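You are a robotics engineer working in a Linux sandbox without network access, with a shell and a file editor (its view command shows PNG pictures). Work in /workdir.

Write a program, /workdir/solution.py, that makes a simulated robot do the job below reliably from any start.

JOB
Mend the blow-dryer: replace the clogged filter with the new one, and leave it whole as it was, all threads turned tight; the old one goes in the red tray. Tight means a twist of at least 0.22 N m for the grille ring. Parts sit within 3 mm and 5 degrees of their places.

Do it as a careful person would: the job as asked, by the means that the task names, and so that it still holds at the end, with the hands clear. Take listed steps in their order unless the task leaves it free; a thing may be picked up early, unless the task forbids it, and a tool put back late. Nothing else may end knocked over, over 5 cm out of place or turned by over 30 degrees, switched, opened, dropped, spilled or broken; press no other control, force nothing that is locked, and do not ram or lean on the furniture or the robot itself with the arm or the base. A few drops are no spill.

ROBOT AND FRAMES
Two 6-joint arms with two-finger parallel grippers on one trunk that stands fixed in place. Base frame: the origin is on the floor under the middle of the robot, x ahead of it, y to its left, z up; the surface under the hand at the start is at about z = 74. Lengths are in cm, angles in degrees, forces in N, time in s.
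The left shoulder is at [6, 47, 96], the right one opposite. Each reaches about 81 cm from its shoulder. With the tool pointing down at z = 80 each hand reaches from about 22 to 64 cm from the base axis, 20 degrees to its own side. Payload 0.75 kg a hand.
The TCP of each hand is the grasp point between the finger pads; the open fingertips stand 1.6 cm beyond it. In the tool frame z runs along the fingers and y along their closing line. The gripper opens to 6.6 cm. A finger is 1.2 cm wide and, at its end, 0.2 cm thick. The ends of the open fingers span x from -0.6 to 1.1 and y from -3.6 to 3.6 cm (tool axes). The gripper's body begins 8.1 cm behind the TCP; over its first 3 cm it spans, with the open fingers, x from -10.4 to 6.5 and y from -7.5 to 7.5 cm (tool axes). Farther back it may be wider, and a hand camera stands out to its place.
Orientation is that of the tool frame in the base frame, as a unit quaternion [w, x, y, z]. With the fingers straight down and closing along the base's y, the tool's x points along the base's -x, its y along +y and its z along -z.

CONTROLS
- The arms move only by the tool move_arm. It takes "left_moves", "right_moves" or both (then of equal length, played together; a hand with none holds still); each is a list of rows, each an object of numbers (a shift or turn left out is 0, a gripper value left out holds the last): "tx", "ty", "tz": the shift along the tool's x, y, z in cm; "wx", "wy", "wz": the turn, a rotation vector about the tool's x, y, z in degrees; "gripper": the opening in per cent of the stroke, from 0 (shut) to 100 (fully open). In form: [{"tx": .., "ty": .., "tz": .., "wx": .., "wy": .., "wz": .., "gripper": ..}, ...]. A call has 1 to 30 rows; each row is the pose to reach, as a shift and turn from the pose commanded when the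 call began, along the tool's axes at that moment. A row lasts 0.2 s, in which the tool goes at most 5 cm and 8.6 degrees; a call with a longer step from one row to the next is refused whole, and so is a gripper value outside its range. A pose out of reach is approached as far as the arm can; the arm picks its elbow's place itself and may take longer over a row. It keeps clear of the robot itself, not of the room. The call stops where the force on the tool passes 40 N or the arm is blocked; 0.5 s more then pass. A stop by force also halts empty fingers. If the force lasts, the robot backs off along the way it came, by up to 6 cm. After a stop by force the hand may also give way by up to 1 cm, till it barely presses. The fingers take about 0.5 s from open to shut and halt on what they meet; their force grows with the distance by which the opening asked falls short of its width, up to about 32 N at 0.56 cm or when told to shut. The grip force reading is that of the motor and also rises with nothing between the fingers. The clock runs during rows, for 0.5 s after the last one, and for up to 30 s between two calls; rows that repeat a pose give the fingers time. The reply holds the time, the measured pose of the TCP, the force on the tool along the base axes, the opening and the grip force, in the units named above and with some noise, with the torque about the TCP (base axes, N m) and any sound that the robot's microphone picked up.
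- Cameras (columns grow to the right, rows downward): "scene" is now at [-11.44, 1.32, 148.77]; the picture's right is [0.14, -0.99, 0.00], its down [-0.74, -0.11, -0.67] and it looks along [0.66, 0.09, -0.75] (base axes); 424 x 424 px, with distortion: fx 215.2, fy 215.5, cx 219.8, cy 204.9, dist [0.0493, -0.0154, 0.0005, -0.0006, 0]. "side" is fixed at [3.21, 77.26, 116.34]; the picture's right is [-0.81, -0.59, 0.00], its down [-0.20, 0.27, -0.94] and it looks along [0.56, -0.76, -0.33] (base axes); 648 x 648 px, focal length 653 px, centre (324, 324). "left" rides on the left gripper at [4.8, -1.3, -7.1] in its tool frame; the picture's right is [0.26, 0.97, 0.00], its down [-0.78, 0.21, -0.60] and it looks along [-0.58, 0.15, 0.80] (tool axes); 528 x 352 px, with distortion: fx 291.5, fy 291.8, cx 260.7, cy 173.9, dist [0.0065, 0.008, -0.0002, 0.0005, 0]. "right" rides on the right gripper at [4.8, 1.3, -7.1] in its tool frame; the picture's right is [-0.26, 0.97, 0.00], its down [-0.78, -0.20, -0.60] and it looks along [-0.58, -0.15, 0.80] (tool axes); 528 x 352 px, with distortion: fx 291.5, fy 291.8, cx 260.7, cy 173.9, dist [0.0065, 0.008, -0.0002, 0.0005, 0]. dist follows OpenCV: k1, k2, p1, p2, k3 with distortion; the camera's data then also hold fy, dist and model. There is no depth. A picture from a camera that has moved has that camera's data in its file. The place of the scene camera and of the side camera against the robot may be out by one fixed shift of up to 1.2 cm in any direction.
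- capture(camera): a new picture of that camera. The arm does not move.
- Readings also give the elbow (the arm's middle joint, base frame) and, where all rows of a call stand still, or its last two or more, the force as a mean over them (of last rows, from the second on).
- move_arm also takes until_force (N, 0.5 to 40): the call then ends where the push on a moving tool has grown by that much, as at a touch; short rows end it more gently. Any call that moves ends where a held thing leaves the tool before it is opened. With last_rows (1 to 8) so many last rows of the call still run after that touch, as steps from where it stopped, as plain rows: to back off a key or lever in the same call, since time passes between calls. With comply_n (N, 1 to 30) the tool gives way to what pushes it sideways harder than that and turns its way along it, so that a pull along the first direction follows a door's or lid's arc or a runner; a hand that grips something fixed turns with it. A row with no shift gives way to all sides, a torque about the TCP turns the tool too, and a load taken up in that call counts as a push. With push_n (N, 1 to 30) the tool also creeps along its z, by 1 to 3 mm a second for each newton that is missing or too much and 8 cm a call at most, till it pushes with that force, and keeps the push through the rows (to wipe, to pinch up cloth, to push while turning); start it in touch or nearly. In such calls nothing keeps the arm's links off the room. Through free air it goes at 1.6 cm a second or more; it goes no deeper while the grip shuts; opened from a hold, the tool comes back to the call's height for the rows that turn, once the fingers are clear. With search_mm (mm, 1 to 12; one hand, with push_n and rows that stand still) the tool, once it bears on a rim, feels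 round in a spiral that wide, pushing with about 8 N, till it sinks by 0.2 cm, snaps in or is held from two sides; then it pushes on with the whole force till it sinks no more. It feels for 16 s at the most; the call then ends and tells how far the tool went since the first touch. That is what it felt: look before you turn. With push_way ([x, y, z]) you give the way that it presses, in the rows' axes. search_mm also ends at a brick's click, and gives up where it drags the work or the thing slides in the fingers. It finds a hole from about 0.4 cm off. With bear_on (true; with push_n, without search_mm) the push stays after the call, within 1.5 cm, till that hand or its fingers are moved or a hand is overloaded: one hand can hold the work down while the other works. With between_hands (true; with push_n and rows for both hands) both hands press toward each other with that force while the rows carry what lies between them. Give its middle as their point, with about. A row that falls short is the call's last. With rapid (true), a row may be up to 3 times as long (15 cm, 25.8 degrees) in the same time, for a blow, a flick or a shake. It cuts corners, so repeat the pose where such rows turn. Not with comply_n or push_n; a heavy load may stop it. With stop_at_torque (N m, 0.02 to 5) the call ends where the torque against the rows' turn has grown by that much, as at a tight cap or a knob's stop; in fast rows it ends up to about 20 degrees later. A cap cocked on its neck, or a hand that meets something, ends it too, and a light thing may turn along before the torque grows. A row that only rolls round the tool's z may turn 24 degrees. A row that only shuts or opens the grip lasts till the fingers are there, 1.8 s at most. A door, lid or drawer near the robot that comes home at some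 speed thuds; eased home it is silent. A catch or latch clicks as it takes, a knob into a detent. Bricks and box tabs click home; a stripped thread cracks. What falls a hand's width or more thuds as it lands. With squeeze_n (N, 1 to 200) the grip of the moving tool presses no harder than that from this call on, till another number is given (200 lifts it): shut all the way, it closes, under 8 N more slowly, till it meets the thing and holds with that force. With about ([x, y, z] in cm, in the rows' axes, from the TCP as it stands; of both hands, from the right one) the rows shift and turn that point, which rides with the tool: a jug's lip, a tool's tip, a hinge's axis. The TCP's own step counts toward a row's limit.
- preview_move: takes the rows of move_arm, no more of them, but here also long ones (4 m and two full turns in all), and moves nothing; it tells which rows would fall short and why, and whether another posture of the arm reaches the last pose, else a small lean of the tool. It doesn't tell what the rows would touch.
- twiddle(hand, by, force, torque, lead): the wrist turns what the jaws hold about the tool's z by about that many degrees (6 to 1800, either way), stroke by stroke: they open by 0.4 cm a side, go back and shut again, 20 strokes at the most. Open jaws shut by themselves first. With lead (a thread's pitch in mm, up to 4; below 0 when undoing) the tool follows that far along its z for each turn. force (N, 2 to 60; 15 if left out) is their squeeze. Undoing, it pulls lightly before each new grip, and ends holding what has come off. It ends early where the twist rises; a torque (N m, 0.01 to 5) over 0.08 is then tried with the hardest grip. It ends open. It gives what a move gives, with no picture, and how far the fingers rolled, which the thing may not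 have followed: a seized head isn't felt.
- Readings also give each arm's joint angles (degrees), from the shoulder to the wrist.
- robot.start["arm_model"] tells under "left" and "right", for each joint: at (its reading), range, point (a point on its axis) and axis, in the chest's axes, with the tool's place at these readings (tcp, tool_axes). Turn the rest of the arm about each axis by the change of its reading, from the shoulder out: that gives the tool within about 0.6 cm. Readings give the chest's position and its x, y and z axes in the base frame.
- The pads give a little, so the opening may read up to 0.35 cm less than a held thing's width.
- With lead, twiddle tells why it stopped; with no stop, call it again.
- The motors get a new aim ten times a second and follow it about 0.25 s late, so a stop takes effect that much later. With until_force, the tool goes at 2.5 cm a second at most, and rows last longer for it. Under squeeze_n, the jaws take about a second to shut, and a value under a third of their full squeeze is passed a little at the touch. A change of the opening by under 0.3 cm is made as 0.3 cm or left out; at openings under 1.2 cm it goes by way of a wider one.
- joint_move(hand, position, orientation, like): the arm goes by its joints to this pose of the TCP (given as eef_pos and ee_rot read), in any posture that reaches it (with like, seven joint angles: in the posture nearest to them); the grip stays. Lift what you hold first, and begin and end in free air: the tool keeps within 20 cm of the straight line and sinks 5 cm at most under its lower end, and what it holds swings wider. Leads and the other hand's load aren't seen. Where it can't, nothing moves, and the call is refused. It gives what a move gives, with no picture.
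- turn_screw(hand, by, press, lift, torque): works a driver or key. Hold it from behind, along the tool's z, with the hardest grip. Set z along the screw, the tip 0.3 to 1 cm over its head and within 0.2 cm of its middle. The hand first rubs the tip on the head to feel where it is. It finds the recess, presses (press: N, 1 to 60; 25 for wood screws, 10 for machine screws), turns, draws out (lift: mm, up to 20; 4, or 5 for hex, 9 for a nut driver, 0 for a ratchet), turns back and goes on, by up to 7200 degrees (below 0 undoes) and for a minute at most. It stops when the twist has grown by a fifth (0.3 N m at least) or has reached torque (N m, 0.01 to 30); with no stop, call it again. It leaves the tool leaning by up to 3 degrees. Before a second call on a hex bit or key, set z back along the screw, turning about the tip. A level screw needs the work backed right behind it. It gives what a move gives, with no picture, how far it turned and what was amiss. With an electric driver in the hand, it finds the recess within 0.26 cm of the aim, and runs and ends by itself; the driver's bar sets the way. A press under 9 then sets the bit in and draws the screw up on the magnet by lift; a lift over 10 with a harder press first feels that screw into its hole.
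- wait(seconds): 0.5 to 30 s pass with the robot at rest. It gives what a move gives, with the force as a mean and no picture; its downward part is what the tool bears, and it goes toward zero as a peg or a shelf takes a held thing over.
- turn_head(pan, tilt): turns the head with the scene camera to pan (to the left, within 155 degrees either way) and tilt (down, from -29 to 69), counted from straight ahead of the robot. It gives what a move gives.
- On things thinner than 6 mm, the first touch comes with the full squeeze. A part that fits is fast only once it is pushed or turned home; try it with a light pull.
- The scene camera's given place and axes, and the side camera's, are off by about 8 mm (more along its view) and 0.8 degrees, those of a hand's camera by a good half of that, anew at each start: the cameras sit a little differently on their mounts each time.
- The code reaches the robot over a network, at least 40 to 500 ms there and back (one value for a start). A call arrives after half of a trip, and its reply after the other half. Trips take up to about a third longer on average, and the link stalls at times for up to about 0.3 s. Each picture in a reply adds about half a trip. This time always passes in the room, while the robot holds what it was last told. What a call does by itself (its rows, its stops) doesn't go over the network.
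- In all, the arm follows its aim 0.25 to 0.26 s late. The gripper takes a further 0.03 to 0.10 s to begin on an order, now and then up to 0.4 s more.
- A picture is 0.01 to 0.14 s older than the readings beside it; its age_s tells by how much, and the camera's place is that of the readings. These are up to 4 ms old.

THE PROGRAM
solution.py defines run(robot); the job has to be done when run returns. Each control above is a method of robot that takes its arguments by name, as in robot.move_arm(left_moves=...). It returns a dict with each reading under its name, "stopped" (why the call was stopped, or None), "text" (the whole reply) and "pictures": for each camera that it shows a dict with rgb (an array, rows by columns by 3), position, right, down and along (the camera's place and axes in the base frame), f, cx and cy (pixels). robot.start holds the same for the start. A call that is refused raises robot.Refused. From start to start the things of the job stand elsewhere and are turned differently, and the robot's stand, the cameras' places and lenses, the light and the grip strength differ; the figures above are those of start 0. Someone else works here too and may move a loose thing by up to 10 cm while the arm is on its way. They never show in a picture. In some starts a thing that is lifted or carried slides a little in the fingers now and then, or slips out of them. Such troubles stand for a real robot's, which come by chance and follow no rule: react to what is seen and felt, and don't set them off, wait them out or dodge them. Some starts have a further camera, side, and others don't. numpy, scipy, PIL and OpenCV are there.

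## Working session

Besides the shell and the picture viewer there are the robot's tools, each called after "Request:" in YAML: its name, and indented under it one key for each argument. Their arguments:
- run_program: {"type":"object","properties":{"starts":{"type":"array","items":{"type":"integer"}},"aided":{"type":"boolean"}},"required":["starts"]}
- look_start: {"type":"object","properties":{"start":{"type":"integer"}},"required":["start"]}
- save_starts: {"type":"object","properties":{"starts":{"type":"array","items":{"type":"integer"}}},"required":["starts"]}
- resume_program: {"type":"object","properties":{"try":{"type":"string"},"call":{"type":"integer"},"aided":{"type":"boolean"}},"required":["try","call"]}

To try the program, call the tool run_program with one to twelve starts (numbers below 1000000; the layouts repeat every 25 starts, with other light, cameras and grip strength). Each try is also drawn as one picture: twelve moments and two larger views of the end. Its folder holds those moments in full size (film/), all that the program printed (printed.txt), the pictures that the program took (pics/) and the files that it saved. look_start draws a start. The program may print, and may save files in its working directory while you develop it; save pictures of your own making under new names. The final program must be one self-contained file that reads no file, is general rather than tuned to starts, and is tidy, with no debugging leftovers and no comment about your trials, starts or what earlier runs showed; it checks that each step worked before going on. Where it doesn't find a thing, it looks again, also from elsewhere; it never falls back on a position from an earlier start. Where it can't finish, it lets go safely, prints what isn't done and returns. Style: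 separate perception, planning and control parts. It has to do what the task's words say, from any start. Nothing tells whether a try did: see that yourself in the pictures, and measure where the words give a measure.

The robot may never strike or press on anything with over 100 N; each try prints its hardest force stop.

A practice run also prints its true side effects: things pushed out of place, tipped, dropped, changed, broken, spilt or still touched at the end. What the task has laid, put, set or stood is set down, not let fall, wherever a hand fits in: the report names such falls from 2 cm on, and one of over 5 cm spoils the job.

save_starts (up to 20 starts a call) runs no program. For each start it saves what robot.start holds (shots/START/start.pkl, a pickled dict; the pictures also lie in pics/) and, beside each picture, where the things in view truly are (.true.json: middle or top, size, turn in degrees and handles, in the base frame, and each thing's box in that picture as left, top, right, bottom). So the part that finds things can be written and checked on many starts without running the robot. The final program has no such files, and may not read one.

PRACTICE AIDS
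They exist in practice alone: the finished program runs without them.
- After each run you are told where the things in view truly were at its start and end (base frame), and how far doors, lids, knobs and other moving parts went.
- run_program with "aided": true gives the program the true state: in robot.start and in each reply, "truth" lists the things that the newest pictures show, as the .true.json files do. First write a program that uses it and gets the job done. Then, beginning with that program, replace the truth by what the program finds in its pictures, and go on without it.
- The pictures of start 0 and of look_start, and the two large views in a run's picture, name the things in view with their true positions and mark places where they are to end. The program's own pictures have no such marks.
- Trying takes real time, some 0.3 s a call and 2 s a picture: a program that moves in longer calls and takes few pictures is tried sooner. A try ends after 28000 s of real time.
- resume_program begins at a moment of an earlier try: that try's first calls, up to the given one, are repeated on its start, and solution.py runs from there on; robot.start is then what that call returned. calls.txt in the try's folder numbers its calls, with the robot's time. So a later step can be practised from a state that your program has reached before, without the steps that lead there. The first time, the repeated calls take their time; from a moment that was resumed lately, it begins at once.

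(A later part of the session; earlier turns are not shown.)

```bash
cd /workdir && cat src/1_geometry.py src/2_models.py src/3_perception.py
```

```text
"""Replace the clogged filter of a blow-dryer and put the old one in the red tray.

Lengths are in cm and angles in degrees; a pose is a 4 x 4 matrix in the base frame.
"""
from contextlib import contextmanager, suppress
from dataclasses import dataclass, replace
from functools import cached_property, partial
from itertools import chain, islice, product
from operator import attrgetter

import cv2
import numpy as np
from numpy.linalg import inv, norm
from scipy.ndimage import distance_transform_edt, gaussian_filter1d
from scipy.spatial.transform import Rotation

# ======================================================================================
# Geometry
# ======================================================================================

UP = np.array([0., 0., 1.])
FINGERS_DOWN = np.diag([-1., 1., -1.])


def rotation(vector):
    return cv2.Rodrigues(np.radians(np.asarray(vector, float)))[0]


def rotation_vector(axes):
    return np.degrees(Rotation.from_matrix(axes).as_rotvec())


def frame(position=(0, 0, 0), axes=np.eye(3)):
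    pose = np.eye(4)
    pose[:3, :3], pose[:3, 3] = axes, position
    return pose


def transform(pose, points):
    return np.asarray(points) @ pose[:3, :3].T + pose[:3, 3]


def unit(vector):
    return vector / (norm(vector, axis=-1, keepdims=True) + 1e-12)


def angle_between(start, end):
    return np.degrees(np.arctan2(norm(np.cross(start, end)), np.dot(start, end)))


def swing(start, end):
    """The shortest turn from one direction to another, as a rotation vector."""
    return unit(np.cross(start, end)) * angle_between(start, end)


def tilt(pose):
    return angle_between(UP, pose[:3, 2])


def nudged(pose, change):
    """The pose shifted by change[:3] and turned by change[3:], both in its own axes."""
    return pose @ frame(change[:3], rotation(change[3:]))


def apart(places, place):
    """The distance as seen from above."""
    return norm(np.asarray(places)[..., :2] - np.asarray(place)[..., :2], axis=-1)


def robust_fit(residuals, guess, spread, outlier, noise):
    """Gauss-Newton steps that play down outliers; the values stay within about spread of 0."""
    prior = 1 / np.square(spread)
    for _ in range(3):
        errors = residuals(guess)
        slopes = np.stack([residuals(guess + step) - errors
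                           for step in 1e-4 * np.eye(len(guess))], 1) / 1e-4
        weighted = slopes.T / ((1 + (errors / outlier) ** 2) * noise) ** 2
        guess = guess - np.linalg.solve(weighted @ slopes + np.diag(prior),
                                        weighted @ errors + prior * guess)
    return guess


# ======================================================================================
# Shapes of the things and of the gripper
# ======================================================================================

@dataclass(eq=False)
class Solid:
    """A convex body. A shape is a list of them, the uppermost first."""
    points: np.ndarray
    above: tuple = ()       # closed runs of point numbers that show as edges from above
    below: tuple = ()       # and from below
    outlined: bool = True   # whether the outline shows as an edge


def turned(profile, above=(), below=(), outlined=True, count=96):
    """A body of revolution from (radius, height) pairs; above and below pick those that show."""
    angles = np.linspace(0, 2 * np.pi, count, endpoint=False)
    points = [np.c_[r * np.cos(angles), r * np.sin(angles), np.full(count, z)]
              for r, z in profile]
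    loops = (tuple(np.arange(count) + count * k for k in side) for side in (above, below))
    return Solid(np.vstack(points), *loops, outlined)


def block(xs, ys, zs, top_only=False):
    corners = [(xs[i], ys[j], z) for z in zs for i, j in ((0, 0), (1, 0), (1, 1), (0, 1))]
    return Solid(np.array(corners, float), (np.arange(4, 8),) * top_only, outlined=not top_only)


def rounded_bar(half_width, half_height, radius, ys, z):
    angles = (np.arange(48) + .5) * np.pi / 24
    arcs = np.c_[np.cos(angles), np.zeros(48), np.sin(angles)]
    section = radius * arcs + np.sign(arcs) * [half_width - radius, 0, half_height - radius]
    return Solid(np.vstack([section + [0, y, z] for y in ys]))


def raised(shape, height):
    return [replace(solid, points=solid.points + height * UP) for solid in shape]


@dataclass
class Band:
    """A round band of a part that the fingers can take."""
    width: float
    height: float


@dataclass(eq=False)
class Part:
    """A round part; its origin is the middle of its underside."""
    name: str
    shape: list
    face: tuple     # inner radius, outer radius and height of what shows from above
    shade: tuple    # least and greatest brightness against the mat, as logarithms
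    tint: tuple     # and redness
    sure_fit: float     # the score above which a fit of its shape is beyond doubt
    grip: Band      # where it is held for fitting
    girth: Band     # where it is held when it has tumbled over
    rests: tuple    # the tilts other than upright in which it can lie
    seat: float     # its height over the neck's rim where it comes to rest
    entry: float    # the height at which its close fit begins

    @property
    def sunk(self):
        """Whether its outline is hidden in the bore once it is seated."""
        return self.seat + self.face[2] < 0

    @property
    def radius(self):
        return self.face[1]

    @cached_property
    def points(self):
        return np.vstack([solid.points for solid in self.shape])

    def lying(self, place, axes=np.eye(3), floor=0.):
        """Its pose when it touches the table, or a floor that high over it, at a place."""
        points = self.points @ axes.T
        middle = (points.min(0) + points.max(0)) / 2
        return frame([*(place[:2] - middle[:2]), TABLE + floor - points[:, 2].min()], axes)


TABLE = 74.
NECK_HEIGHT = 14.5
RING_HOME = -.8
THREAD_PITCH = .2
THREAD_TURNS = 2.
TRAY_SIZE, TRAY_FLOOR, TRAY_RIM = np.array([11., 14.]), .4, 2.6

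FILTER_SHAPE = [turned([(.5, 2.4), (.6, 2.2), (.6, .55)], above=[0]), turned([(2.2, .55)]),
                turned([(2.2, .55), (2.2, 0)])]
OLD_FILTER, NEW_FILTER = (
    Part(name, FILTER_SHAPE, face=(0, 2.2, .5), shade=shade, tint=tint, sure_fit=.65,
         grip=Band(1.1, 1.7), girth=Band(4.3, .3), rests=(132,), seat=-1.3, entry=0.)
    for name, shade, tint in (('clogged filter', (-.9, .05), (.08, .3)),
                              ('new filter', (0., 3.), (-.2, .18))))
GRILLE = Part('grille', [turned([(2., 2.4), (2., .95)]), turned([(2.6, .95), (2.6, .6)]),
                         turned([(2.2, .6), (2.2, 0)])],
              face=(0, 2.6, .9), shade=(-4., -.5), tint=(-.2, .18), sure_fit=.72,
              grip=Band(3.9, 2.), girth=Band(5.1, .8), rests=(112, 180), seat=-.6, entry=0.)
RING = Part('ring', [turned([(2.93, 1.4), (2.05, 1.4), (3., 1.3), (3., 0), (2.7, 0)],
                            above=[0, 1], below=[1, 3, 4], outlined=False)],
            face=(2.05, 2.95, 1.3), shade=(-4., 3.), tint=(-.2, .24), sure_fit=.78,
            grip=Band(5.9, .9), girth=Band(5.9, .7), rests=(90, 180),
            seat=RING_HOME + THREAD_TURNS * THREAD_PITCH, entry=.7)

# The dryer's origin is the middle of its neck's rim; its handle points along -y.
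HOUSING = [turned([(3., -1.2), (3.4, -2.47), (3.4, -5.3), (2.28, -11.)]),
           block((-.58, .58), (-7.0, -5.1), (-2.8, -2.4)),
           rounded_bar(1.36, 1.67, .97, (-2., -14.33), -4.48)]
CRADLE = [block((-2.55, -1.55), (-12.79, -10.86), (-6.3, -3.39), top_only=True),
          block((1.55, 2.55), (-12.79, -10.86), (-6.3, -3.39), top_only=True),
          Solid(block((-2.55, 2.55), (-12.79, -10.86), (-13.76, -6.3)).points, outlined=False),
          block((-3.8, 3.8), (-3.8, 3.8), (-13.76, -11.03), top_only=True),
          block((-4.45, 4.45), (-14.96, 4.94), (-14.5, -13.76))]
NECK = [turned([(2.65, 0), (2.29, 0), (2.65, -1.2)], above=[0, 1], outlined=False)]
OPEN_DRYER = NECK + HOUSING
COVERED_DRYER = raised(GRILLE.shape[:2], GRILLE.seat) + HOUSING


def whole_dryer(ring_height):
    hat = turned([(2., 1.8), (2., ring_height + 1.4)])
    ring = turned([(2.93, 1.4), (3., 1.3), (3., 0)], above=[0], outlined=False)
    return [hat] + raised([ring], ring_height) + HOUSING


FULL_OPENING = 6.6
# The shut finger on the tool's +y side: its straight edges, then its blade and its knuckle.
FINGER_EDGES = (([1.522, 1.518, -1.5], [.881, .22, 1.6], 14),
                ([.881, -.01, 1.6], [-.096, -.01, 1.6], 6),
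                ([-.096, -.01, 1.6], [-1.916, .493, -3.5], 18))
FINGER_BODIES = (
    np.array([[.88, 0, 1.6], [-.1, 0, 1.6], [.88, .22, 1.6], [-2.8, .74, -6], [-2.8, 3, -6],
              [2, .53, -3.8], [2, 2.48, -3.8], [2, .7, -6], [2, 2.5, -6]]),
    np.array([[x, y, z] for y in (.65, 2.4)
              for x, z in ((2, -3.8), (2.9, -4.6), (3.25, -5.3), (3.25, -6.2), (1, -6.2))]))
PAD = np.array([.3, 0, 1.1])    # where the fingers hold a part, in the tool frame
FINGERTIPS = np.array([*product((-.1, .9), (-3.5, 3.5), [1.6])])
# Points on the gripper's rail, cameras, knuckles and wrist, in the tool frame.
GRIPPER_BODY = np.array([*product((-2.8, 0, 2.8), (-7.5, -4, 4, 7.5), [-8.]),
                         *product((4, 6.5), (-3, 0, 3), [-6.]),
                         *product((-10.8, -7), (-2.6, 0, 2.6), [-10.5]),
                         *product((-2.8, 3.2), (-5.8, 5.8), [-4.]),
                         *product((-4, 4), (-4, 4), (-15., -23.))])


# ======================================================================================
# Perception
# ======================================================================================

GOOD_FIT, CLEAR_FIT = .45, .62
# How far the dryer may be from where it is expected: shifts and turns in its own axes.
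DRYER_SEARCH = (2., 2., .75, 3.5, 3.5, 3.5)
DRYER_SHIFT = (.6, .6, .6, 2., 2., 2.)
DRYER_SWAY = (.25, .25, .2, .75, .75, .75)


def sample(image, pixels):
    pixels = pixels.astype(np.float32)
    return cv2.remap(image, pixels[..., 0], pixels[..., 1], cv2.INTER_LINEAR,
                     borderMode=cv2.BORDER_REPLICATE)


class Picture:
    """A camera picture with its lens, its pose and a mask of what the gripper hides."""

    def __init__(self, data):
        self.rgb = np.asarray(data['rgb'], np.float32)
        self.size = np.array(self.rgb.shape[1::-1])
        self.focal = np.array([data['f'], data.get('fy', data['f'])])
        self.centre = np.array([data['cx'], data['cy']])
        self.distortion = data.get('dist', np.zeros(5))
        left, _, right = np.linalg.svd(np.c_[data['right'], data['down'], data['along']])
        self.pose = frame(data['position'], left @ right)
        self.hidden = np.ones(self.rgb.shape[:2], np.uint8)
        self.hidden[3:-3, 3:-3] = 0

    def plane_points(self, points, pose):
        seen = transform(inv(self.pose) @ pose, points)
        return seen[..., :2] / np.maximum(seen[..., 2:], .1)

    def pixels(self, points, pose=np.eye(4)):
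        x, y = np.moveaxis(self.plane_points(points, pose), -1, 0)
        k1, k2, p1, p2, k3 = self.distortion
        r2 = np.minimum(x * x + y * y, 2.5)
        gain = 1 + r2 * (k1 + r2 * (k2 + r2 * k3))
        bent = [x * gain + 2 * p1 * x * y + p2 * (r2 + 2 * x * x),
                y * gain + 2 * p2 * x * y + p1 * (r2 + 2 * y * y)]
        return np.stack(bent, -1) * self.focal + self.centre

    def frames(self, point):
        return np.all(abs(self.pixels(point) - self.size / 2) < self.size / 2)

    def pixels_and_normals(self, points, tangents, pose):
        pixels = self.pixels(points, pose)
        along = unit(self.pixels(points + 1e-3 * tangents, pose) - pixels)
        return pixels, along[:, ::-1] * [1, -1]

    def mask(self, points, pose, margin=0):
        """1 where a convex body with these points shows, and that many pixels around it."""
        outline = cv2.convexHull(np.round(self.pixels(points, pose)).astype(np.int32))
        mask = cv2.fillConvexPoly(np.zeros_like(self.hidden), outline, 1)
        return cv2.polylines(mask, [outline], True, 1, max(1, 2 * margin))

    def hide(self, points, pose, margin):
        self.hidden |= self.mask(points, pose, margin)

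    @cached_property
    def tones(self):
        """Brightness and two colour differences, with the mat's green stressed."""
        return self.rgb @ np.array([[.55, .55, .55], [-1.3, 2.6, -1.3], [.7, 0, -.7]], 'f').T

    @cached_property
    def grain(self):
        """The slope of the tones that noise alone gives."""
        slopes = np.diff(cv2.GaussianBlur(self.tones, (0, 0), .9), axis=1)
        return float(np.median(norm(slopes, axis=2)))

    @cached_property
    def edge_maps(self):
        """For eight directions, how clearly an edge with that normal lies near each pixel."""
        tones = cv2.GaussianBlur(self.tones, (0, 0), 1.2)
        gain = 20 / (tones[..., :1] + 50)
        across, down = (cv2.Sobel(tones, -1, *order) * gain for order in ((1, 0), (0, 1)))
        slopes = [norm(across * np.cos(a) + down * np.sin(a), axis=2)
                  for a in np.arange(8) * np.pi / 8]
        clear = [np.clip((slopes[k] - 2 * slopes[k - 4]) / 8, 0, 1).astype('f') for k in range(8)]
        return np.array([cv2.GaussianBlur(cv2.dilate(c, None), (0, 0), 1.5) for c in clear])

    @cached_property
    def against_mat(self):
        """Brightness, greenness and redness of each pixel as logarithms, 0 for the bare mat."""
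        red, green, blue = np.moveaxis(np.log(cv2.GaussianBlur(self.rgb, (0, 0), .7) + 8), 2, 0)
        looks = np.dstack([(red + green + blue) / 3, green - (red + blue) / 2, red - blue])
        greenest = looks[..., 1] > .7 * np.percentile(looks[..., 1], 95)
        return looks - np.median(looks[greenest], axis=0)

    def nearest_edges(self, pixels, normals, reach):
        """The best edge along each normal within reach, and whether it is a clear one."""
        steps = np.arange(-reach - 2, reach + 2.01, .5)
        lines = pixels[:, None] + normals[:, None] * steps[:, None]
        aside = (normals[:, ::-1] * [1, -1])[:, None]
        profiles = np.mean([sample(self.tones, lines + k * aside) for k in (-1, 0, 1)], axis=0)
        slopes = 2 * norm(gaussian_filter1d(profiles, 1.4, axis=1, order=1), axis=2)
        before, at, after, steps = slopes[:, :-2], slopes[:, 1:-1], slopes[:, 2:], steps[1:-1]
        peaks = (at >= before) & (at > after) & (abs(steps) <= reach)
        best = np.arange(len(at)), (peaks * at * np.exp(-.5 * (steps / reach) ** 2)).argmax(1)
        bend = np.minimum((before - 2 * at + after)[best], -1e-6)
        offsets = np.clip(steps[best[1]] + .25 * (before - after)[best] / bend, -reach, reach)
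        clear = peaks[best] & (at[best] > 2 + 2.5 * self.grain)
        return pixels + normals * offsets[:, None], clear


@dataclass
class Fit:
    pose: np.ndarray
    score: float    # the share of the shape's edges that the picture bears out


def along_loop(pixels, loop, gap):
    """Evenly spaced places on a closed run of points: from, to and share of the way."""
    ahead = np.roll(loop, -1)
    lengths = np.minimum(norm(pixels[ahead] - pixels[loop], axis=1), 800)
    starts = np.r_[0, np.cumsum(lengths)]
    marks = np.arange(gap / 2, starts[-1], gap)
    k = np.searchsorted(starts, marks, 'right') - 1
    return loop[k], ahead[k], ((marks - starts[k]) / lengths[k])[:, None]


def visible_edges(picture, shape, pose, hidden, gap=3):
    """Points on those edges of the shape that the camera sees, and their tangents."""
    hidden, points, tangents = hidden.copy(), [], []
    from_above = (inv(pose) @ picture.pose)[2, 3] > 1
    for solid in shape if from_above else shape[::-1]:
        pixels = picture.pixels(solid.points, pose)
        flat = (300 * picture.plane_points(solid.points, pose)).astype(np.float32)
        outline = cv2.convexHull(flat, returnPoints=False).ravel()
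        for loop in (outline,) * solid.outlined + (solid.above if from_above else solid.below):
            start, end, share = along_loop(pixels, loop, gap)
            ahead = solid.points[end] - solid.points[start]
            spots = solid.points[start] + share * ahead
            at = np.clip(picture.pixels(spots, pose) + .5, 0, picture.size - 1).astype(int)
            free = hidden[at[:, 1], at[:, 0]] == 0
            points.append(spots[free])
            tangents.append(ahead[free])
        corners = np.round(pixels[outline]).astype(np.int32)
        cv2.fillPoly(hidden, [corners], 1)
        cv2.polylines(hidden, [corners], True, 1, 4)
    return np.vstack(points), np.vstack(tangents)


def refine(picture, shape, expected, change, spread):
    """Draw the shape's edges onto those of the picture, starting from a changed pose."""
    for reach in (5, 4, 3, 2, 2):
        pose = nudged(expected, change)
        points, tangents = visible_edges(picture, shape, pose, picture.hidden)
        if len(points) < 20:
            return Fit(pose, 0.)
        pixels, normals = picture.pixels_and_normals(points, tangents, pose)
        found, clear = picture.nearest_edges(pixels, normals, reach)

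        def misses(trial):
            return ((picture.pixels(points, nudged(expected, trial)) - found) * normals)[clear].sum(1)

        change = robust_fit(misses, change, spread, outlier=.5 * reach, noise=1.)
    return Fit(nudged(expected, change), np.sum(abs(misses(change)) < .8) / (len(points) + 8))


def locate(picture, shape, expected, spread, plausible=lambda pose: True):
    """Fit a shape whose pose may be off by twice the spread: shifts and turns in its own axes."""
    spread, camera = np.array(spread, float), inv(expected) @ picture.pose
    sight = -camera[:3, 3]
    span = int(np.clip(2 * spread[:2].max() * picture.focal[0] / norm(sight), 6, 70)) // 2 * 2
    points, tangents = visible_edges(picture, shape, expected, 0 * picture.hidden, gap=5)
    if len(points) < 10:
        return Fit(expected, 0.)
    maps = np.pad(np.where(picture.hidden, .2, picture.edge_maps),
                  [(0, 0), (2 * span,) * 2, (2 * span,) * 2], constant_values=.2)
    windows = np.lib.stride_tricks.sliding_window_view(maps, (2 * span + 1,) * 2, (1, 2))
    guesses = []
    for draw in [np.zeros(4), *np.random.default_rng(0).normal(size=(120, 4))]:
        change = np.r_[draw[0] * spread[2] * unit(sight), draw[1:] * spread[3:]]
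        pixels, normals = picture.pixels_and_normals(points, tangents, nudged(expected, change))
        directions = np.round(np.arctan2(normals[:, 1], normals[:, 0]) * 8 / np.pi).astype(int) % 8
        at = np.clip(pixels + span + .5, 0, picture.size + 2 * span - 1).astype(int)
        scores = windows[directions, at[:, 1], at[:, 0], ::2, ::2].mean(0)
        offset = 2 * np.array(np.unravel_index(scores.argmax(), scores.shape))[::-1] - span
        distance = (sight + change[:3]) @ camera[:3, 2]
        change[:3] += camera[:3, :2] @ (offset / picture.focal) * distance
        guesses.append((scores.max(), change))
    guesses.sort(key=lambda guess: -guess[0])
    starts = [change for _, change in guesses[:40] if plausible(nudged(expected, change))][:4]
    fits = [refine(picture, shape, expected, change, spread) for change in [np.zeros(6)] + starts]
    return max((fit for fit in fits if plausible(fit.pose)), default=Fit(expected, 0.),
               key=lambda fit: fit.score + .05 * (fit is fits[0]))


def looks_like(picture, part, pose):
    """Whether the picture has the part's grey shade where that pose puts it."""
    _, outer, height = part.face
    pixels = picture.pixels(turned([(outer - .45, height)]).points, pose)[None]
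    looks = sample(picture.against_mat, pixels)[sample(picture.hidden, pixels) == 0]
    if len(looks) < 6:
        return False
    bright, green, red = np.median(looks, axis=0)
    return part.shade[0] < bright < part.shade[1] and green < -.1 and part.tint[0] < red < part.tint[1]


def best_fit(fits, enough, at_least=1):
    """The best of the first fits if it scores enough, else the best of them all."""
    score = attrgetter('score')
    first = max(islice(fits, at_least), key=score)
    return first if first.score > enough else max([first, *fits], key=score)


def locate_lying(picture, part, place):
    """Fit a part that lies about at a place on the table, upright or tumbled over."""
    turns = [(np.eye(3), 3), (np.eye(3), 10)] + [
        (rotation(yaw * UP) @ rotation([0, rest, 0]), 9) for rest in part.rests
        for yaw in ([0] if rest == 180 else range(0, 360, 30))]

    def can_rest(pose):
        return (min(abs(tilt(pose) - rest) for rest in (0, *part.rests)) < 14
                and -1 < transform(pose, part.points)[:, 2].min() - TABLE < 1.3
                and picture.frames(pose[:3, 3]) and looks_like(picture, part, pose))

    fits = (locate(picture, part.shape, part.lying(place, axes), (.8, .8, .6, turn, turn, .1), can_rest)
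            for axes, turn in turns)
    return best_fit(fits, part.sure_fit, at_least=2)


def locate_on_neck(picture, part, dryer):
    """Fit a part that lies in its seat in the dryer, or askew above it."""
    seat = dryer @ frame(part.seat * UP)
    by_shade = Fit(seat, float(looks_like(picture, part, seat)))
    if part.sunk and refine(picture, NECK, dryer, np.zeros(6), DRYER_SWAY).score > .85:
        return by_shade

    def can_rest(pose):
        offset = inv(seat) @ pose
        shows = not part.sunk or tilt(offset) > 14 or norm(offset[:2, 3]) > .5
        return (shows and transform(offset, part.points)[:, 2].min() > -.8
                and looks_like(picture, part, pose))

    trials = [(seat, (.25, .25, .25, 2, 2, .1))] + [
        (dryer @ frame((part.entry + rise) * UP), (.8, .8, .5, 14, 14, .1)) for rise in (-.3, .6)]
    fit = best_fit((locate(picture, part.shape, *trial, can_rest) for trial in trials), CLEAR_FIT)
    return by_shade if part.sunk and fit.score < CLEAR_FIT else fit


def locate_held(picture, part, tool, in_tool):
    """Fit a part between the fingers, where it can only slide and swivel in their plane."""
    middle, axis = transform(in_tool, part.grip.height * UP) * [1, 0, 1], in_tool[:3, 2]
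    axes = rotation([0, np.degrees(np.arctan2(axis[0], axis[2])), 0])
    expected = tool @ frame(middle - part.grip.height * axes[:, 2], axes)
    fits = (locate(picture, part.shape, expected, spread, partial(looks_like, picture, part))
            for spread in ((.2, .1, .2, 1.5, 3, .1), (.7, .15, .5, 3, 12, .1)))
    return best_fit(fits, part.sure_fit)


def locate_fingers(picture, tool, opening):
    """Fit the tool's pose to the fingers' edges in the picture of its own camera."""
    points, tangents = [], []
    for side, (start, end, count) in product((-1, 1), FINGER_EDGES):
        line = np.linspace(start, end, count + 2)[1:-1] + [0, opening / 2, 0]
        points.extend(line * [1, side, 1])
        tangents.extend([np.subtract(end, start) * [side, 1, side]] * count)
    points, tangents = np.array(points), np.array(tangents)
    in_camera = inv(picture.pose) @ tool

    def tool_at(change):
        return nudged(picture.pose, change) @ in_camera

    shifts = np.array(list(product(np.linspace(-1.3, 1.3, 27), repeat=3)))
    pixels = picture.pixels(transform(in_camera, points) + shifts[:, None], picture.pose)
    _, normals = picture.pixels_and_normals(points, tangents, tool)
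    light = cv2.GaussianBlur(np.log(picture.rgb.mean(2) + 15), (0, 0), 2)
    contrast = sample(light, pixels + 3 * normals) - sample(light, pixels - 3 * normals)
    change = np.r_[shifts[abs(np.clip(contrast, -.7, .7).mean(1)).argmax()], 0, 0, 0]
    for reach in (8, 4, 2, 2):
        pixels, normals = picture.pixels_and_normals(points, tangents, tool_at(change))
        found, clear = picture.nearest_edges(pixels, normals, reach)
        clear &= np.all((pixels > 4) & (pixels < picture.size - 5), axis=1)

        def misses(trial):
            return ((picture.pixels(points, tool_at(trial)) - found) * normals)[clear].sum(1)

        change = robust_fit(misses, change, [.4] * 6, outlier=.5 * reach, noise=.2)
    return Fit(tool_at(change), np.sum(abs(misses(change)) < .5) / len(points))


CELL = .25
GRID = np.stack(np.meshgrid(np.arange(10, 85, CELL), np.arange(-50, 75, CELL), indexing='ij'), -1)


class TopView:
    """A picture laid out on GRID as if all that it shows were at one height over the table."""

    def __init__(self, picture, height=0.):
        pixels = picture.pixels(np.dstack([GRID, np.full(GRID.shape[:2], TABLE + height)]))
        self.picture, self.seen = picture, sample(picture.hidden, pixels) == 0
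        self.bright, green, red = np.moveaxis(sample(picture.against_mat, pixels), 2, 0)
        self.mat = (green > -.085) & (red < .3) & (self.bright > -1)
        self.red = (green < -.42) & (red > .75)
        self.wood = (green < -.1) & (red > .55) & ~self.red
        self.cream = (red > .2) & (red < .6) & (self.bright > .1)
        self.black = ~self.mat & ~self.red & (self.bright < -.4)
        self.grey = ~self.mat & (red < .24)

    def share(self, values, inner, outer):
        """Around each cell, the mean of the values that are seen between two radii."""
        steps = CELL * np.arange(-int(outer / CELL), int(outer / CELL) + 1)
        radii = np.hypot(steps, steps[:, None])
        kernel = ((radii >= inner) & (radii <= outer)).astype(np.float32)
        total, seen = (cv2.filter2D(layer.astype(np.float32), -1, kernel)
                       for layer in (values * self.seen, self.seen))
        return total / np.maximum(seen, .6 * kernel.sum())

    def share_at(self, values, place, inner, outer):
        cells = self.seen & (abs(apart(GRID, place) - (inner + outer) / 2) <= (outer - inner) / 2)
        return values[cells].sum() / max(cells.sum(), 1)

    def room(self):
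        """From each cell, how far the mat is seen to be bare."""
        return CELL * distance_transform_edt(self.mat & self.seen)


def best_places(scores, least, count):
    """The places of the highest peaks of a map over GRID."""
    scores, places = scores.copy(), []
    while len(places) < count and scores.max() > least:
        places.append(GRID[np.unravel_index(scores.argmax(), scores.shape)])
        scores[apart(GRID, places[-1]) < 4] = -np.inf
    return places


def spot_part(picture, part, near, least=.5):
    """Places where something of the part's size and shade lies on the table, likeliest first."""
    inner, outer, height = part.face
    view = TopView(picture, height)
    around = view.share(view.grey, outer + .5, outer + 1.3)
    hole = view.share(view.grey, 0, inner - .9) if inner else 0
    cover = view.share(view.grey, inner, outer - .15)
    shade = view.share(view.bright * view.grey, inner, outer - .15) / np.maximum(cover, .05)
    scores = (cover - 2 * around - .5 * hole) * (part.shade[0] < shade) * (shade < part.shade[1])
    return best_places(np.where(scores > least, 1 + scores - .006 * apart(GRID, near), 0), 0, 3)


def spot_tray(picture):
    """The middle of the tray-sized oblong that takes in most red and least else, if any."""
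    view = TopView(picture, .8 * TRAY_RIM)
    votes = ((2. * view.red - 1) * view.seen).astype(np.float32)
    cells = CELL * np.moveaxis(np.mgrid[-36:37, -36:37], 0, -1)
    oblongs = [np.all(abs(cells @ rotation(yaw * UP)[:2, :2]) < TRAY_SIZE / 2, axis=-1)
               for yaw in range(0, 180, 6)]
    scores = np.max([cv2.filter2D(votes, -1, oblong / oblong.sum()) for oblong in oblongs], axis=0)
    return GRID[scores > .98 * scores.max()].mean(0) if scores.max() > .1 else None


def spot_dryer(picture):
    """The dryer's rough pose from the colours of its grille, body, handle and cradle."""
    marks = (('black', 15.8, [(0, 0)] * 3 + [(1, 0), (-1, 0), (0, 1), (0, -1)]),
             ('cream', 10.5, [(0, y) for y in (2, 0, -2, -4, -8, -10, -13)]),
             ('cream', 7., [(0, 0), (1.5, 0), (-1.5, 0), (0, 1.5), (0, -1.5)]),
             ('wood', .7, list(product((-3, 0, 3), (3.5, -5, -9, -13.5)))))
    layers = [(cv2.blur(getattr(TopView(picture, height), colour).astype('f'), (5, 5)), places)
              for colour, height, places in marks]
    best = Fit(np.eye(4), 0.)
    for yaw in range(-180, 180, 4):
        axes = rotation(yaw * UP)
        scores = np.mean([np.roll(layer, np.round(-axes[:2, :2] @ place / CELL).astype(int), (0, 1))
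                          for layer, places in layers for place in places], axis=0)
        for place in best_places(scores, best.score, 1):
            best = Fit(frame([*place, TABLE + NECK_HEIGHT], axes), scores.max())
    return best
```

```bash
cd /workdir && cat src/4_planning.py src/5_control.py
```

```text
# ======================================================================================
# Planning
# ======================================================================================

BASE, SHOULDER, ELBOW, FOREARM, WRIST, ROLL = range(6)
ROLL_LIMIT = 165.
HOVER_HEIGHT = TABLE + 8.5
CRUISE_HEIGHT = TABLE + NECK_HEIGHT + 6.8


class Arm:
    """The kinematics of one arm."""
    REAL_JOINTS = [0, 1, 3, 4, 5, 6]
    WRIST_LENGTH = 20.
    WRIST_REACH = 59.9
    NEAREST, FARTHEST = 22., 59.    # of the tool from the shoulder, as seen from above
    BODY_FRONT = 23.                # how far forward the robot's body extends

    def __init__(self, start, side):
        model = start['arm_model'][side]
        chest = frame(start['chest position'], np.transpose(start['chest axes']))
        self.rest = np.array(model['at'])[self.REAL_JOINTS]
        self.limits = np.array(model['range'])[self.REAL_JOINTS]
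        self.limits[WRIST, 0] = 4
        self.points = transform(chest, model['point'])[self.REAL_JOINTS]
        self.axes = unit(np.array(model['axis'])[self.REAL_JOINTS] @ chest[:3, :3].T)
        self.tool = chest @ frame(model['tcp'], np.transpose(model['tool_axes']))
        self.tool[:3, :3] = rotation(rotation_vector(self.tool[:3, :3]))
        self.shoulder = np.r_[self.points[BASE, :2], self.points[SHOULDER, 2]]

    def pose_and_slopes(self, joints):
        """The tool's pose, and its shift and turn for one degree of each joint."""
        pose, points, axes = np.eye(4), [], []
        for point, axis, angle in zip(self.points, self.axes, joints - self.rest):
            points.append(transform(pose, point))
            axes.append(pose[:3, :3] @ axis)
            turn = rotation(axis * angle)
            pose = pose @ frame(point - turn @ point, turn)
        pose = pose @ self.tool
        return pose, np.c_[np.radians(np.cross(axes, pose[:3, 3] - points)), axes].T

    def pose(self, joints):
        return self.pose_and_slopes(joints)[0]

    def solve(self, goal, joints):
        """The joint angles near the given ones for a pose; its place counts most."""
        weights = np.array([1, 1, 1, .03, .03, .03])
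        for _ in range(20):
            pose, slopes = self.pose_and_slopes(joints)
            miss = np.r_[goal[:3, 3] - pose[:3, 3], rotation_vector(goal[:3, :3] @ pose[:3, :3].T)]
            step = np.linalg.lstsq(slopes * weights[:, None], miss * weights, rcond=1e-5)[0]
            joints = joints + step / max(1, abs(step).max() / 15)
            if abs(step).max() < 1e-3:
                break
        return joints

    def small_shift(self, joints, shift):
        """A change of joints: sideways by the wrist, which sticks least, upward by the shoulder."""
        used = [SHOULDER, WRIST, FOREARM if joints[WRIST] > 50 else BASE]
        change = np.zeros(6)
        change[used] = np.linalg.lstsq(self.pose_and_slopes(joints)[1][:3, used], shift, rcond=.1)[0]
        return change

    def bearing(self, place):
        return np.degrees(np.arctan2(*(place[:2] - self.shoulder[:2])[::-1]))

    def serves(self, places, margin=0.):
        """Whether the hand gets to these places on the table from above."""
        distances = apart(places, self.shoulder)
        return ((self.NEAREST + margin < distances) & (distances < self.FARTHEST - margin)
                & (places[..., 0] > self.BODY_FRONT + max(margin, 0)))

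    def allows(self, path, margin=0.):
        return np.all((self.limits[:, 0] + margin <= path) & (path <= self.limits[:, 1] - margin))

    def within_reach(self, pose):
        """The pose, kept off the shoulder and leaning outward as far as the arm's length needs."""
        outward = rotation(self.bearing(pose[:3, 3]) * UP)[:, 0]
        pose = frame(max(0, self.NEAREST - apart(pose[:3, 3], self.shoulder)) * outward) @ pose
        for _ in range(90):
            if norm(transform(pose, [0, 0, -self.WRIST_LENGTH]) - self.shoulder) < self.WRIST_REACH:
                break
            pose = frame(pose[:3, 3], rotation(.5 * np.cross(outward, UP)) @ pose[:3, :3])
        return pose

    def line(self, joints, goal, step):
        """Joint angles along a straight way to the goal; a long roll is made beforehand."""
        start, goal = self.pose(joints), self.within_reach(goal)
        way, lean = goal[:3, 3] - start[:3, 3], swing(start[:3, 2], goal[:3, 2])
        count = int(max(norm(way) / step, norm(lean) / 4)) + 1
        path = [joints]
        for share in np.linspace(0, 1, count + 1)[1:]:
            pose = frame(start[:3, 3] + share * way, rotation(share * lean) @ start[:3, :3])
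            path.append(self.solve(self.within_reach(pose), path[-1]))
        path = np.array(path)
        end, slopes = self.pose_and_slopes(path[-1])
        rest = rotation_vector(goal[:3, :3] @ end[:3, :3].T) @ slopes[3:, ROLL]
        last = np.clip((path[-1, ROLL] + rest + 180) % 360 - 180, *self.limits[ROLL] + [6, -6])
        first = np.clip(joints[ROLL], last - 7 * count, last + 7 * count)
        path[:, ROLL] = np.linspace(first, last, count + 1)
        return list(path[1 if first == joints[ROLL] else 0:])

    def reaches(self, goal):
        """Whether the tool gets to the pose with all joints well within their range."""
        joints = np.array([-self.bearing(goal[:3, 3]), 30, 90, 0, 60, 0])
        path = self.line(joints, goal, step=10)
        miss = inv(goal) @ self.pose(path[-1])
        return (self.allows(path, margin=6) and norm(miss[:3, 3]) < .1
                and norm(rotation_vector(miss[:3, :3])) < 3)


def tool_axes(yaw, pitch=0.):
    return rotation(yaw * UP) @ FINGERS_DOWN @ rotation([0, pitch, 0])


def tool_over(place, height, yaw=0.):
    return frame([*place[:2], height], tool_axes(yaw))


def backed(tool, distance):
    return tool @ frame([0, 0, -distance])


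def grip_pose(band, pose, axes):
    """The tool's pose, with these axes, for taking a part that lies at pose by a band."""
    return frame(transform(pose, band.height * UP) - axes @ PAD, axes)


def holding_pose(tool, in_tool, goal):
    """The tool's pose that brings what it holds to the goal's place and axis."""
    axes = rotation(swing((tool @ in_tool)[:3, 2], goal[:3, 2])) @ tool[:3, :3]
    return frame(goal[:3, 3] - axes @ in_tool[:3, 3], axes)


def fitting_pose(arm, in_tool, goal):
    """A holding pose within reach or nearly so, with the hand turned as little as may be."""
    poses = [holding_pose(frame(axes=tool_axes(yaw)), in_tool, goal)
             for yaw in sorted(range(-60, 121, 30), key=abs)]
    return min(poses, key=lambda pose: max(3, tilt(inv(pose) @ arm.within_reach(pose))))


def held_well(part, in_tool):
    """Whether a part sits straight and far enough between the pads to be fitted."""
    x, _, z = transform(in_tool, part.grip.height * UP) - PAD
    return tilt(in_tool) > 166 and abs(x) < .6 and abs(z) < .7


def distance_to_dryer(places, dryer):
    """From the line through the dryer's body and handle, seen from above."""
    local = (np.asarray(places)[..., :2] - dryer[:2, 3]) @ dryer[:2, :2]
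    return np.hypot(local[..., 0], local[..., 1] - np.clip(local[..., 1], -13, 0))


def route(start, goal, dryer):
    """Poses that lead to the goal: low over the table, high wherever the dryer is near."""
    if apart(start[:3, 3], goal[:3, 3]) < 2 and angle_between(start[:3, 0], goal[:3, 0]) < 25:
        return [goal]
    lean = max(norm(pose[:2, 2]) for pose in (start, goal))
    places = np.linspace(start[:3, 3], goal[:3, 3], 60)
    near = places[distance_to_dryer(places, dryer) < 10 + 20 * lean]
    corners = [(places[0], start, HOVER_HEIGHT - 1), (places[-1], goal, HOVER_HEIGHT - 1)]
    if len(near):
        corners[1:1] = [(near[0], start, CRUISE_HEIGHT), (near[-1], goal, CRUISE_HEIGHT)]
    return [frame([x, y, max(z, least)], pose[:3, :3]) for (x, y, z), pose, least in corners] + [goal]


def lookouts(arm):
    """High poses from which the hand's camera sees all sides of the table within its reach."""
    for bearing in -np.sign(arm.shoulder[1]) * np.array([35, 10, 55]):
        place = arm.shoulder + rotation(bearing * UP) @ [45, 0, 0]
        for roll in (0, 75, 150, -75, -150):
            yield tool_over(place, CRUISE_HEIGHT + 2, bearing + roll)


def free_place(part, room, dryer, giver, taker):
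    """A place with room for a part that the giving arm gets to, and if may be the taking one."""
    room = np.minimum(np.minimum(room, distance_to_dryer(GRID, dryer) - 6), 9)
    detour = apart(GRID, dryer[:2, 3]) + apart(GRID, giver.shoulder)
    scores = room - .04 * detour + 20 * taker.serves(GRID, margin=3)
    fits = (room > part.radius + 2) & giver.serves(GRID, margin=3)
    return next(iter(best_places(np.where(fits, scores, -np.inf), -np.inf, 1)), None)


class Surroundings:
    """The tall things on the table, for choosing poses of one arm's tool that clear them."""
    AMPLE = 2.5
    TURNS = [tool_axes(*turn) for turn in product(range(-180, 180, 10), range(-60, 61, 10))]

    def __init__(self, low, dryer, arm):
        depths = CELL * distance_transform_edt(~low)
        bulky = (depths > 0) & (CELL * distance_transform_edt(depths < 3.5) < 4.5)
        heights = np.minimum(1 + 2 * depths, 22) * bulky
        heights[distance_to_dryer(GRID, dryer) < 2.7] = 12.
        heights[apart(GRID, dryer[:2, 3]) < 3.6] = 17.
        self.tops = np.dstack([GRID, TABLE + heights])[::3, ::3][heights[::3, ::3] > 0]
        self.dryer, self.arm = dryer, arm

    def clearance(self, tool):
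        if norm(tool[:3, 3] - transform(self.dryer, 3 * UP)) < 4:
            return self.AMPLE
        points = transform(tool, np.r_[GRIPPER_BODY, FINGERTIPS])
        if points[:len(GRIPPER_BODY), 2].min() < TABLE + 2:
            return 0.
        gaps = points[:, None] - self.tops[apart(self.tops, tool[:3, 3]) < 24]
        gaps[..., 2] = np.maximum(gaps[..., 2], 0)
        return norm(gaps, axis=2).min(initial=self.AMPLE)

    def choose(self, options):
        """Of (tool pose, cost) pairs, the pose that is cheapest, clearest and within reach."""
        best, least = None, np.inf
        priced = [(tool, cost + .3 * norm(tool[:3, 1] - [0, 1, 0])) for tool, cost in options]
        for tool, cost in sorted(priced, key=lambda option: option[1]):
            if cost >= least:
                break
            clearance = self.clearance(tool)
            total = cost + self.AMPLE - clearance
            if clearance > .6 and total < least and self.arm.reaches(tool):
                best, least = tool, total
        return best

    def view(self, place):
        """A pose a little short of a place, from which the hand's camera sees it well."""
        return self.choose((tool_over(place, height, yaw) @ frame([3, 0, 0]), cost)
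                           for height, cost in ((HOVER_HEIGHT + 1.5, 0), (CRUISE_HEIGHT, 1.4))
                           for yaw in range(-180, 180, 15))

    def grasp(self, band, pose):
        """A pose for taking a part: shutting across its axis, and as nearly along it as may be."""
        axis = pose[:3, 2] if tilt(pose) > 8 else UP
        options = []
        for axes in self.TURNS:
            tool, skew = grip_pose(band, pose, axes), abs(axes[:, 1] @ axis)
            tool[2, 3] += max(0, TABLE + .1 - transform(tool, FINGERTIPS)[:, 2].min())
            if skew < .1:
                options.append((tool, 5 * skew + .1 * angle_between(-axes[:, 2], axis)))
        return self.choose(options)

    def put_down(self, part, in_tool, place, floor=0.):
        """A pose in which the held part touches the table, as nearly upright as may be."""
        poses = [part.lying(place, axes @ in_tool[:3, :3], floor) for axes in self.TURNS]
        tool = self.choose((pose @ inv(in_tool), .1 * tilt(pose)) for pose in poses)
        if tool is not None and tilt(tool @ in_tool) < 9:
            return holding_pose(tool, in_tool, part.lying(place, floor=floor))
        return tool


# ======================================================================================
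# Control
# ======================================================================================

class Setback(Exception):
    """Something has not worked, and the step can be tried again."""


class Unfinished(Exception):
    """The job cannot go on."""


class Hand:
    """One arm with its gripper and camera; it makes up for friction and for the tool's lean."""
    # Where each joint comes to rest against its command, after moving backward and forward.
    LAGS = np.array([[.2, 1.9, .1, .2, .45, .3], [-.1, -.45, -.55, -.2, -.2, -.3]])
    TOUCH = 5.5     # N as read

    def __init__(self, robot, side):
        self.robot, self.side = robot, side
        self.arm = Arm(robot.start, side)
        self.lags = self.LAGS.copy()
        self.lean = np.zeros(3)     # of the true tool against the one read, in the arm's plane
        self.lean_weight = 1.
        self.part = None            # what it holds,
        self.band = None            # by which band,
        self.in_tool = None         # and that part's pose in the tool frame
        self.left_at = None         # where it last parted with something
        self.knocks = 0
        self.read(robot.start)
        self.command, self.anchored = self.joints, False
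        picture = Picture(robot.start['pictures'][side])
        self.mount = self.given_mount = inv(self.tool) @ picture.pose
        self.calibrate(picture)

    def read(self, reply):
        def reading(name):
            return reply[f'{self.side}_{name}']

        axes = Rotation.from_quat(np.roll(reading('ee_rot'), -1)).as_matrix()
        joints = np.array(reading('joint angles'))[Arm.REAL_JOINTS]
        self.joints = self.arm.solve(frame(reading('eef_pos'), axes), joints)
        self.press, self.twist = reading('contact_force')[2], reading('wrist_torque')[2]
        self.width, self.squeeze = reading('gripper_width'), reading('grasp_force')

    def plane(self, pose):
        return rotation(self.arm.bearing(pose[:3, 3]) * UP)

    def leaned(self, pose, share):
        return frame(pose[:3, 3], rotation(share * self.plane(pose) @ self.lean) @ pose[:3, :3])

    @property
    def tool(self):
        return self.leaned(self.arm.pose(self.joints), 1)

    @property
    def held(self):
        """The pose of the part in the fingers."""
        return self.tool @ self.in_tool

    @property
    def lag(self):
        """How far friction keeps each joint from its command."""
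        return np.clip(self.joints - self.command, self.lags[1], self.lags[0])

    def holding(self, goal):
        """The tool's pose that brings the held part to a place, as well in line as the reach allows."""
        in_line = self.leaned(holding_pose(self.tool, self.in_tool, goal), -1)
        axes = self.leaned(self.arm.within_reach(in_line), 1)[:3, :3]
        return frame(goal[:3, 3] - axes @ self.in_tool[:3, 3], axes)

    def level(self, pose, weight):
        """Learn the tool's lean from a thing that stands upright; gives the thing's pose anew."""
        before = self.tool
        self.lean_weight += weight
        self.lean += self.plane(before).T @ swing(pose[:3, 2], UP) * weight / self.lean_weight
        return self.tool @ inv(before) @ pose

    def send(self, commands, **options):
        """Play joint commands as rows of the allowed length; tells whether the arm was stopped."""
        steps, last = [], self.command
        for command in commands:
            change = inv(self.arm.pose(last)) @ self.arm.pose(command)
            turn = max(abs(command - last)[ROLL], norm(rotation_vector(change[:3, :3])))
            most = 23 if np.allclose(command[:ROLL], last[:ROLL]) else 8
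            count = int(max(norm(change[:3, 3]) / 4.5, turn / most)) + 1
            steps.extend(np.linspace(last, command, count + 1)[1:])
            last = command
        return any(self.play(steps[k:k + 30], **options) for k in range(0, len(steps), 30))

    def play(self, steps, opening=None, **options):
        origin, rows = inv(self.arm.pose(self.command)), []
        for step in steps:
            change = origin @ self.arm.pose(step)
            values = np.r_[change[:3, 3], rotation_vector(change[:3, :3])].tolist()
            rows.append(dict(zip(('tx', 'ty', 'tz', 'wx', 'wy', 'wz'), values)))
        if opening is not None:
            rows[-1]['gripper'] = min(100., 100 * opening / FULL_OPENING)
        reply = self.robot.move_arm(**{f'{self.side}_moves': rows}, **options)
        self.read(reply)
        self.command = self.joints if reply['stopped'] else steps[-1]
        stopped = bool(reply['stopped']) or 'out of reach' in reply['text']
        if stopped:
            self.command, self.anchored = self.joints - self.lag, False
        if self.part:
            self.check_grip()
        return stopped

    def check_grip(self):
        if self.squeeze < 5:
            self.read(self.robot.wait(seconds=1))
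        if self.squeeze < 5 or self.width < self.band.width - .7:
            raise Setback(f'the {self.release().name} slipped out of the fingers')

    def move(self, *goals, step=3.):
        """Go through poses, each joint's command ahead by what friction holds back."""
        path = [self.joints]
        for goal in goals:
            path += self.arm.line(path[-1], self.leaned(goal, -1), step)
        if not self.arm.allows(path[1:]):
            raise Setback(f'the {self.side} arm cannot go that way')
        lag, run, commands = self.lag, np.zeros(6), []
        for last, joints in zip(path, path[1:]):
            run = np.where(run * (joints - last) > -1e-3, run, 0) + joints - last
            lag = np.where(abs(run) > .3, np.where(run > 0, self.lags[1], self.lags[0]), lag)
            commands.append(joints - lag)
        if self.send(commands + commands[-1:] * (len(commands) > 2)):
            self.knocks += 1
            raise (Setback if self.knocks < 3 else Unfinished)(f'the {self.side} arm was stopped')
        if not self.anchored and len(commands) > 2:
            self.anchor()
        elif abs(self.press) < self.TOUCH:
            for joint in np.flatnonzero(abs(run) > .8):
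                side = int(run[joint] > 0)
                error = (self.joints - self.command)[joint] - self.lags[side, joint]
                self.lags[side, joint] += .35 * np.clip(error, -.6, .6)
            self.lags[::-1].sort(axis=0)

    def anchor(self):
        """Give the command outright: rows count from it, and a stop leaves it in doubt."""
        pose = self.arm.pose(self.command)
        with suppress(self.robot.Refused):
            self.read(self.robot.joint_move(
                hand=self.side, position=pose[:3, 3].tolist(),
                orientation=np.roll(Rotation.from_matrix(pose[:3, :3]).as_quat(), 1).tolist(),
                like=np.insert(self.command, ELBOW, 0).tolist()))
            self.anchored = True
        note('anchor', self.anchored, self.joints - self.command)

    def trim(self, shift):
        """Make a small shift, with enough lead on the shoulder to overcome its friction."""
        change = self.arm.small_shift(self.joints, shift)
        command = self.command + change
        if shift[2]:
            edges = (self.joints + change - self.lags)[:, SHOULDER]
            command[SHOULDER] = (max(command[SHOULDER], edges[1]) if change[SHOULDER] > 0
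                                 else min(command[SHOULDER], edges[0]))
        self.send([command])

    def settle(self, goal, tolerance=.13):
        """Go to a pose nearby and correct what is left."""
        self.move(goal, step=1.2)
        for _ in range(4):
            miss = goal[:3, 3] - self.tool[:3, 3]
            miss[2] *= abs(miss[2]) > .3 and self.press < self.TOUCH
            if norm(miss) < tolerance:
                break
            self.trim(.8 * miss)

    def feel_down(self, goal, beyond):
        """Sink in short steps through a pose until the hand bears on something or is beyond it."""
        stalled = False
        for _ in range(20):
            miss = goal[:3, 3] - self.tool[:3, 3]
            if miss[2] > beyond or self.press > self.TOUCH + (-.5 if stalled else 2):
                break
            self.trim(np.r_[np.clip(.5 * miss[:2], -.15, .15), -.35])
            stalled = goal[2, 3] - self.tool[2, 3] < miss[2] + .15

    def back_off(self, distance):
        self.move(backed(self.tool, distance), step=1.2)

    def turn(self, angle, shift, step, **options):
        """Shift the held part a little while turning it about its axis, to the left from above."""
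        pivot, commands = self.in_tool[:3, 3] * [1, 0, 0], []
        for share in np.linspace(0, 1, int(abs(angle) / step) + 2)[1:]:
            roll = share * angle * np.eye(6)[ROLL]
            sway = transform(self.arm.pose(self.joints) - self.arm.pose(self.joints + roll), pivot)
            follow = self.arm.small_shift(self.joints, sway + share * shift)
            commands.append(self.command + roll + follow)
        return self.send(commands, **options)

    def open(self, width=FULL_OPENING):
        if abs(self.width - min(width, FULL_OPENING)) > .3:
            self.send([self.command], opening=width)

    def release(self):
        """Stop pushing and twisting, then let go; gives the part that was held."""
        part, self.part, self.left_at = self.part, None, self.held[:3, 3]
        self.play([self.joints - self.lags.mean(0)] * 3, opening=self.width + 1.4)
        return part

    def take(self, part, band, pose):
        """Shut the fingers on a band of a part that lies at pose."""
        still = self.command.copy()
        still[SHOULDER] = (self.joints - self.lags.mean(0))[SHOULDER]
        self.send([still], opening=0.)
        self.part, self.band, self.in_tool = part, band, inv(self.tool) @ pose
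        shallow = band is part.grip and transform(self.in_tool, band.height * UP)[2] > PAD[2] + .5
        if shallow or abs(self.width - band.width) > .5:
            raise Setback(f'the fingers missed the {self.release().name}')

    def look(self):
        picture = Picture(self.robot.capture(camera=self.side)['pictures'][self.side])
        self.joints = self.arm.solve(picture.pose @ inv(self.given_mount), self.joints)
        if self.mount is self.given_mount and not self.part:
            self.calibrate(picture)
        picture.pose = self.tool @ self.mount
        for side, body in product((-1, 1), FINGER_BODIES):
            picture.hide((body + [0, self.width / 2, 0]) * [1, side, 1], self.tool, 5)
        return picture

    def calibrate(self, picture):
        """Learn how the camera sits on the hand, if the fingers show clearly."""
        fit = locate_fingers(picture, picture.pose @ inv(self.given_mount), self.width)
        note('calibrate', self.side, fit.score)
        if fit.score > .75:
            self.mount = inv(fit.pose) @ picture.pose
```

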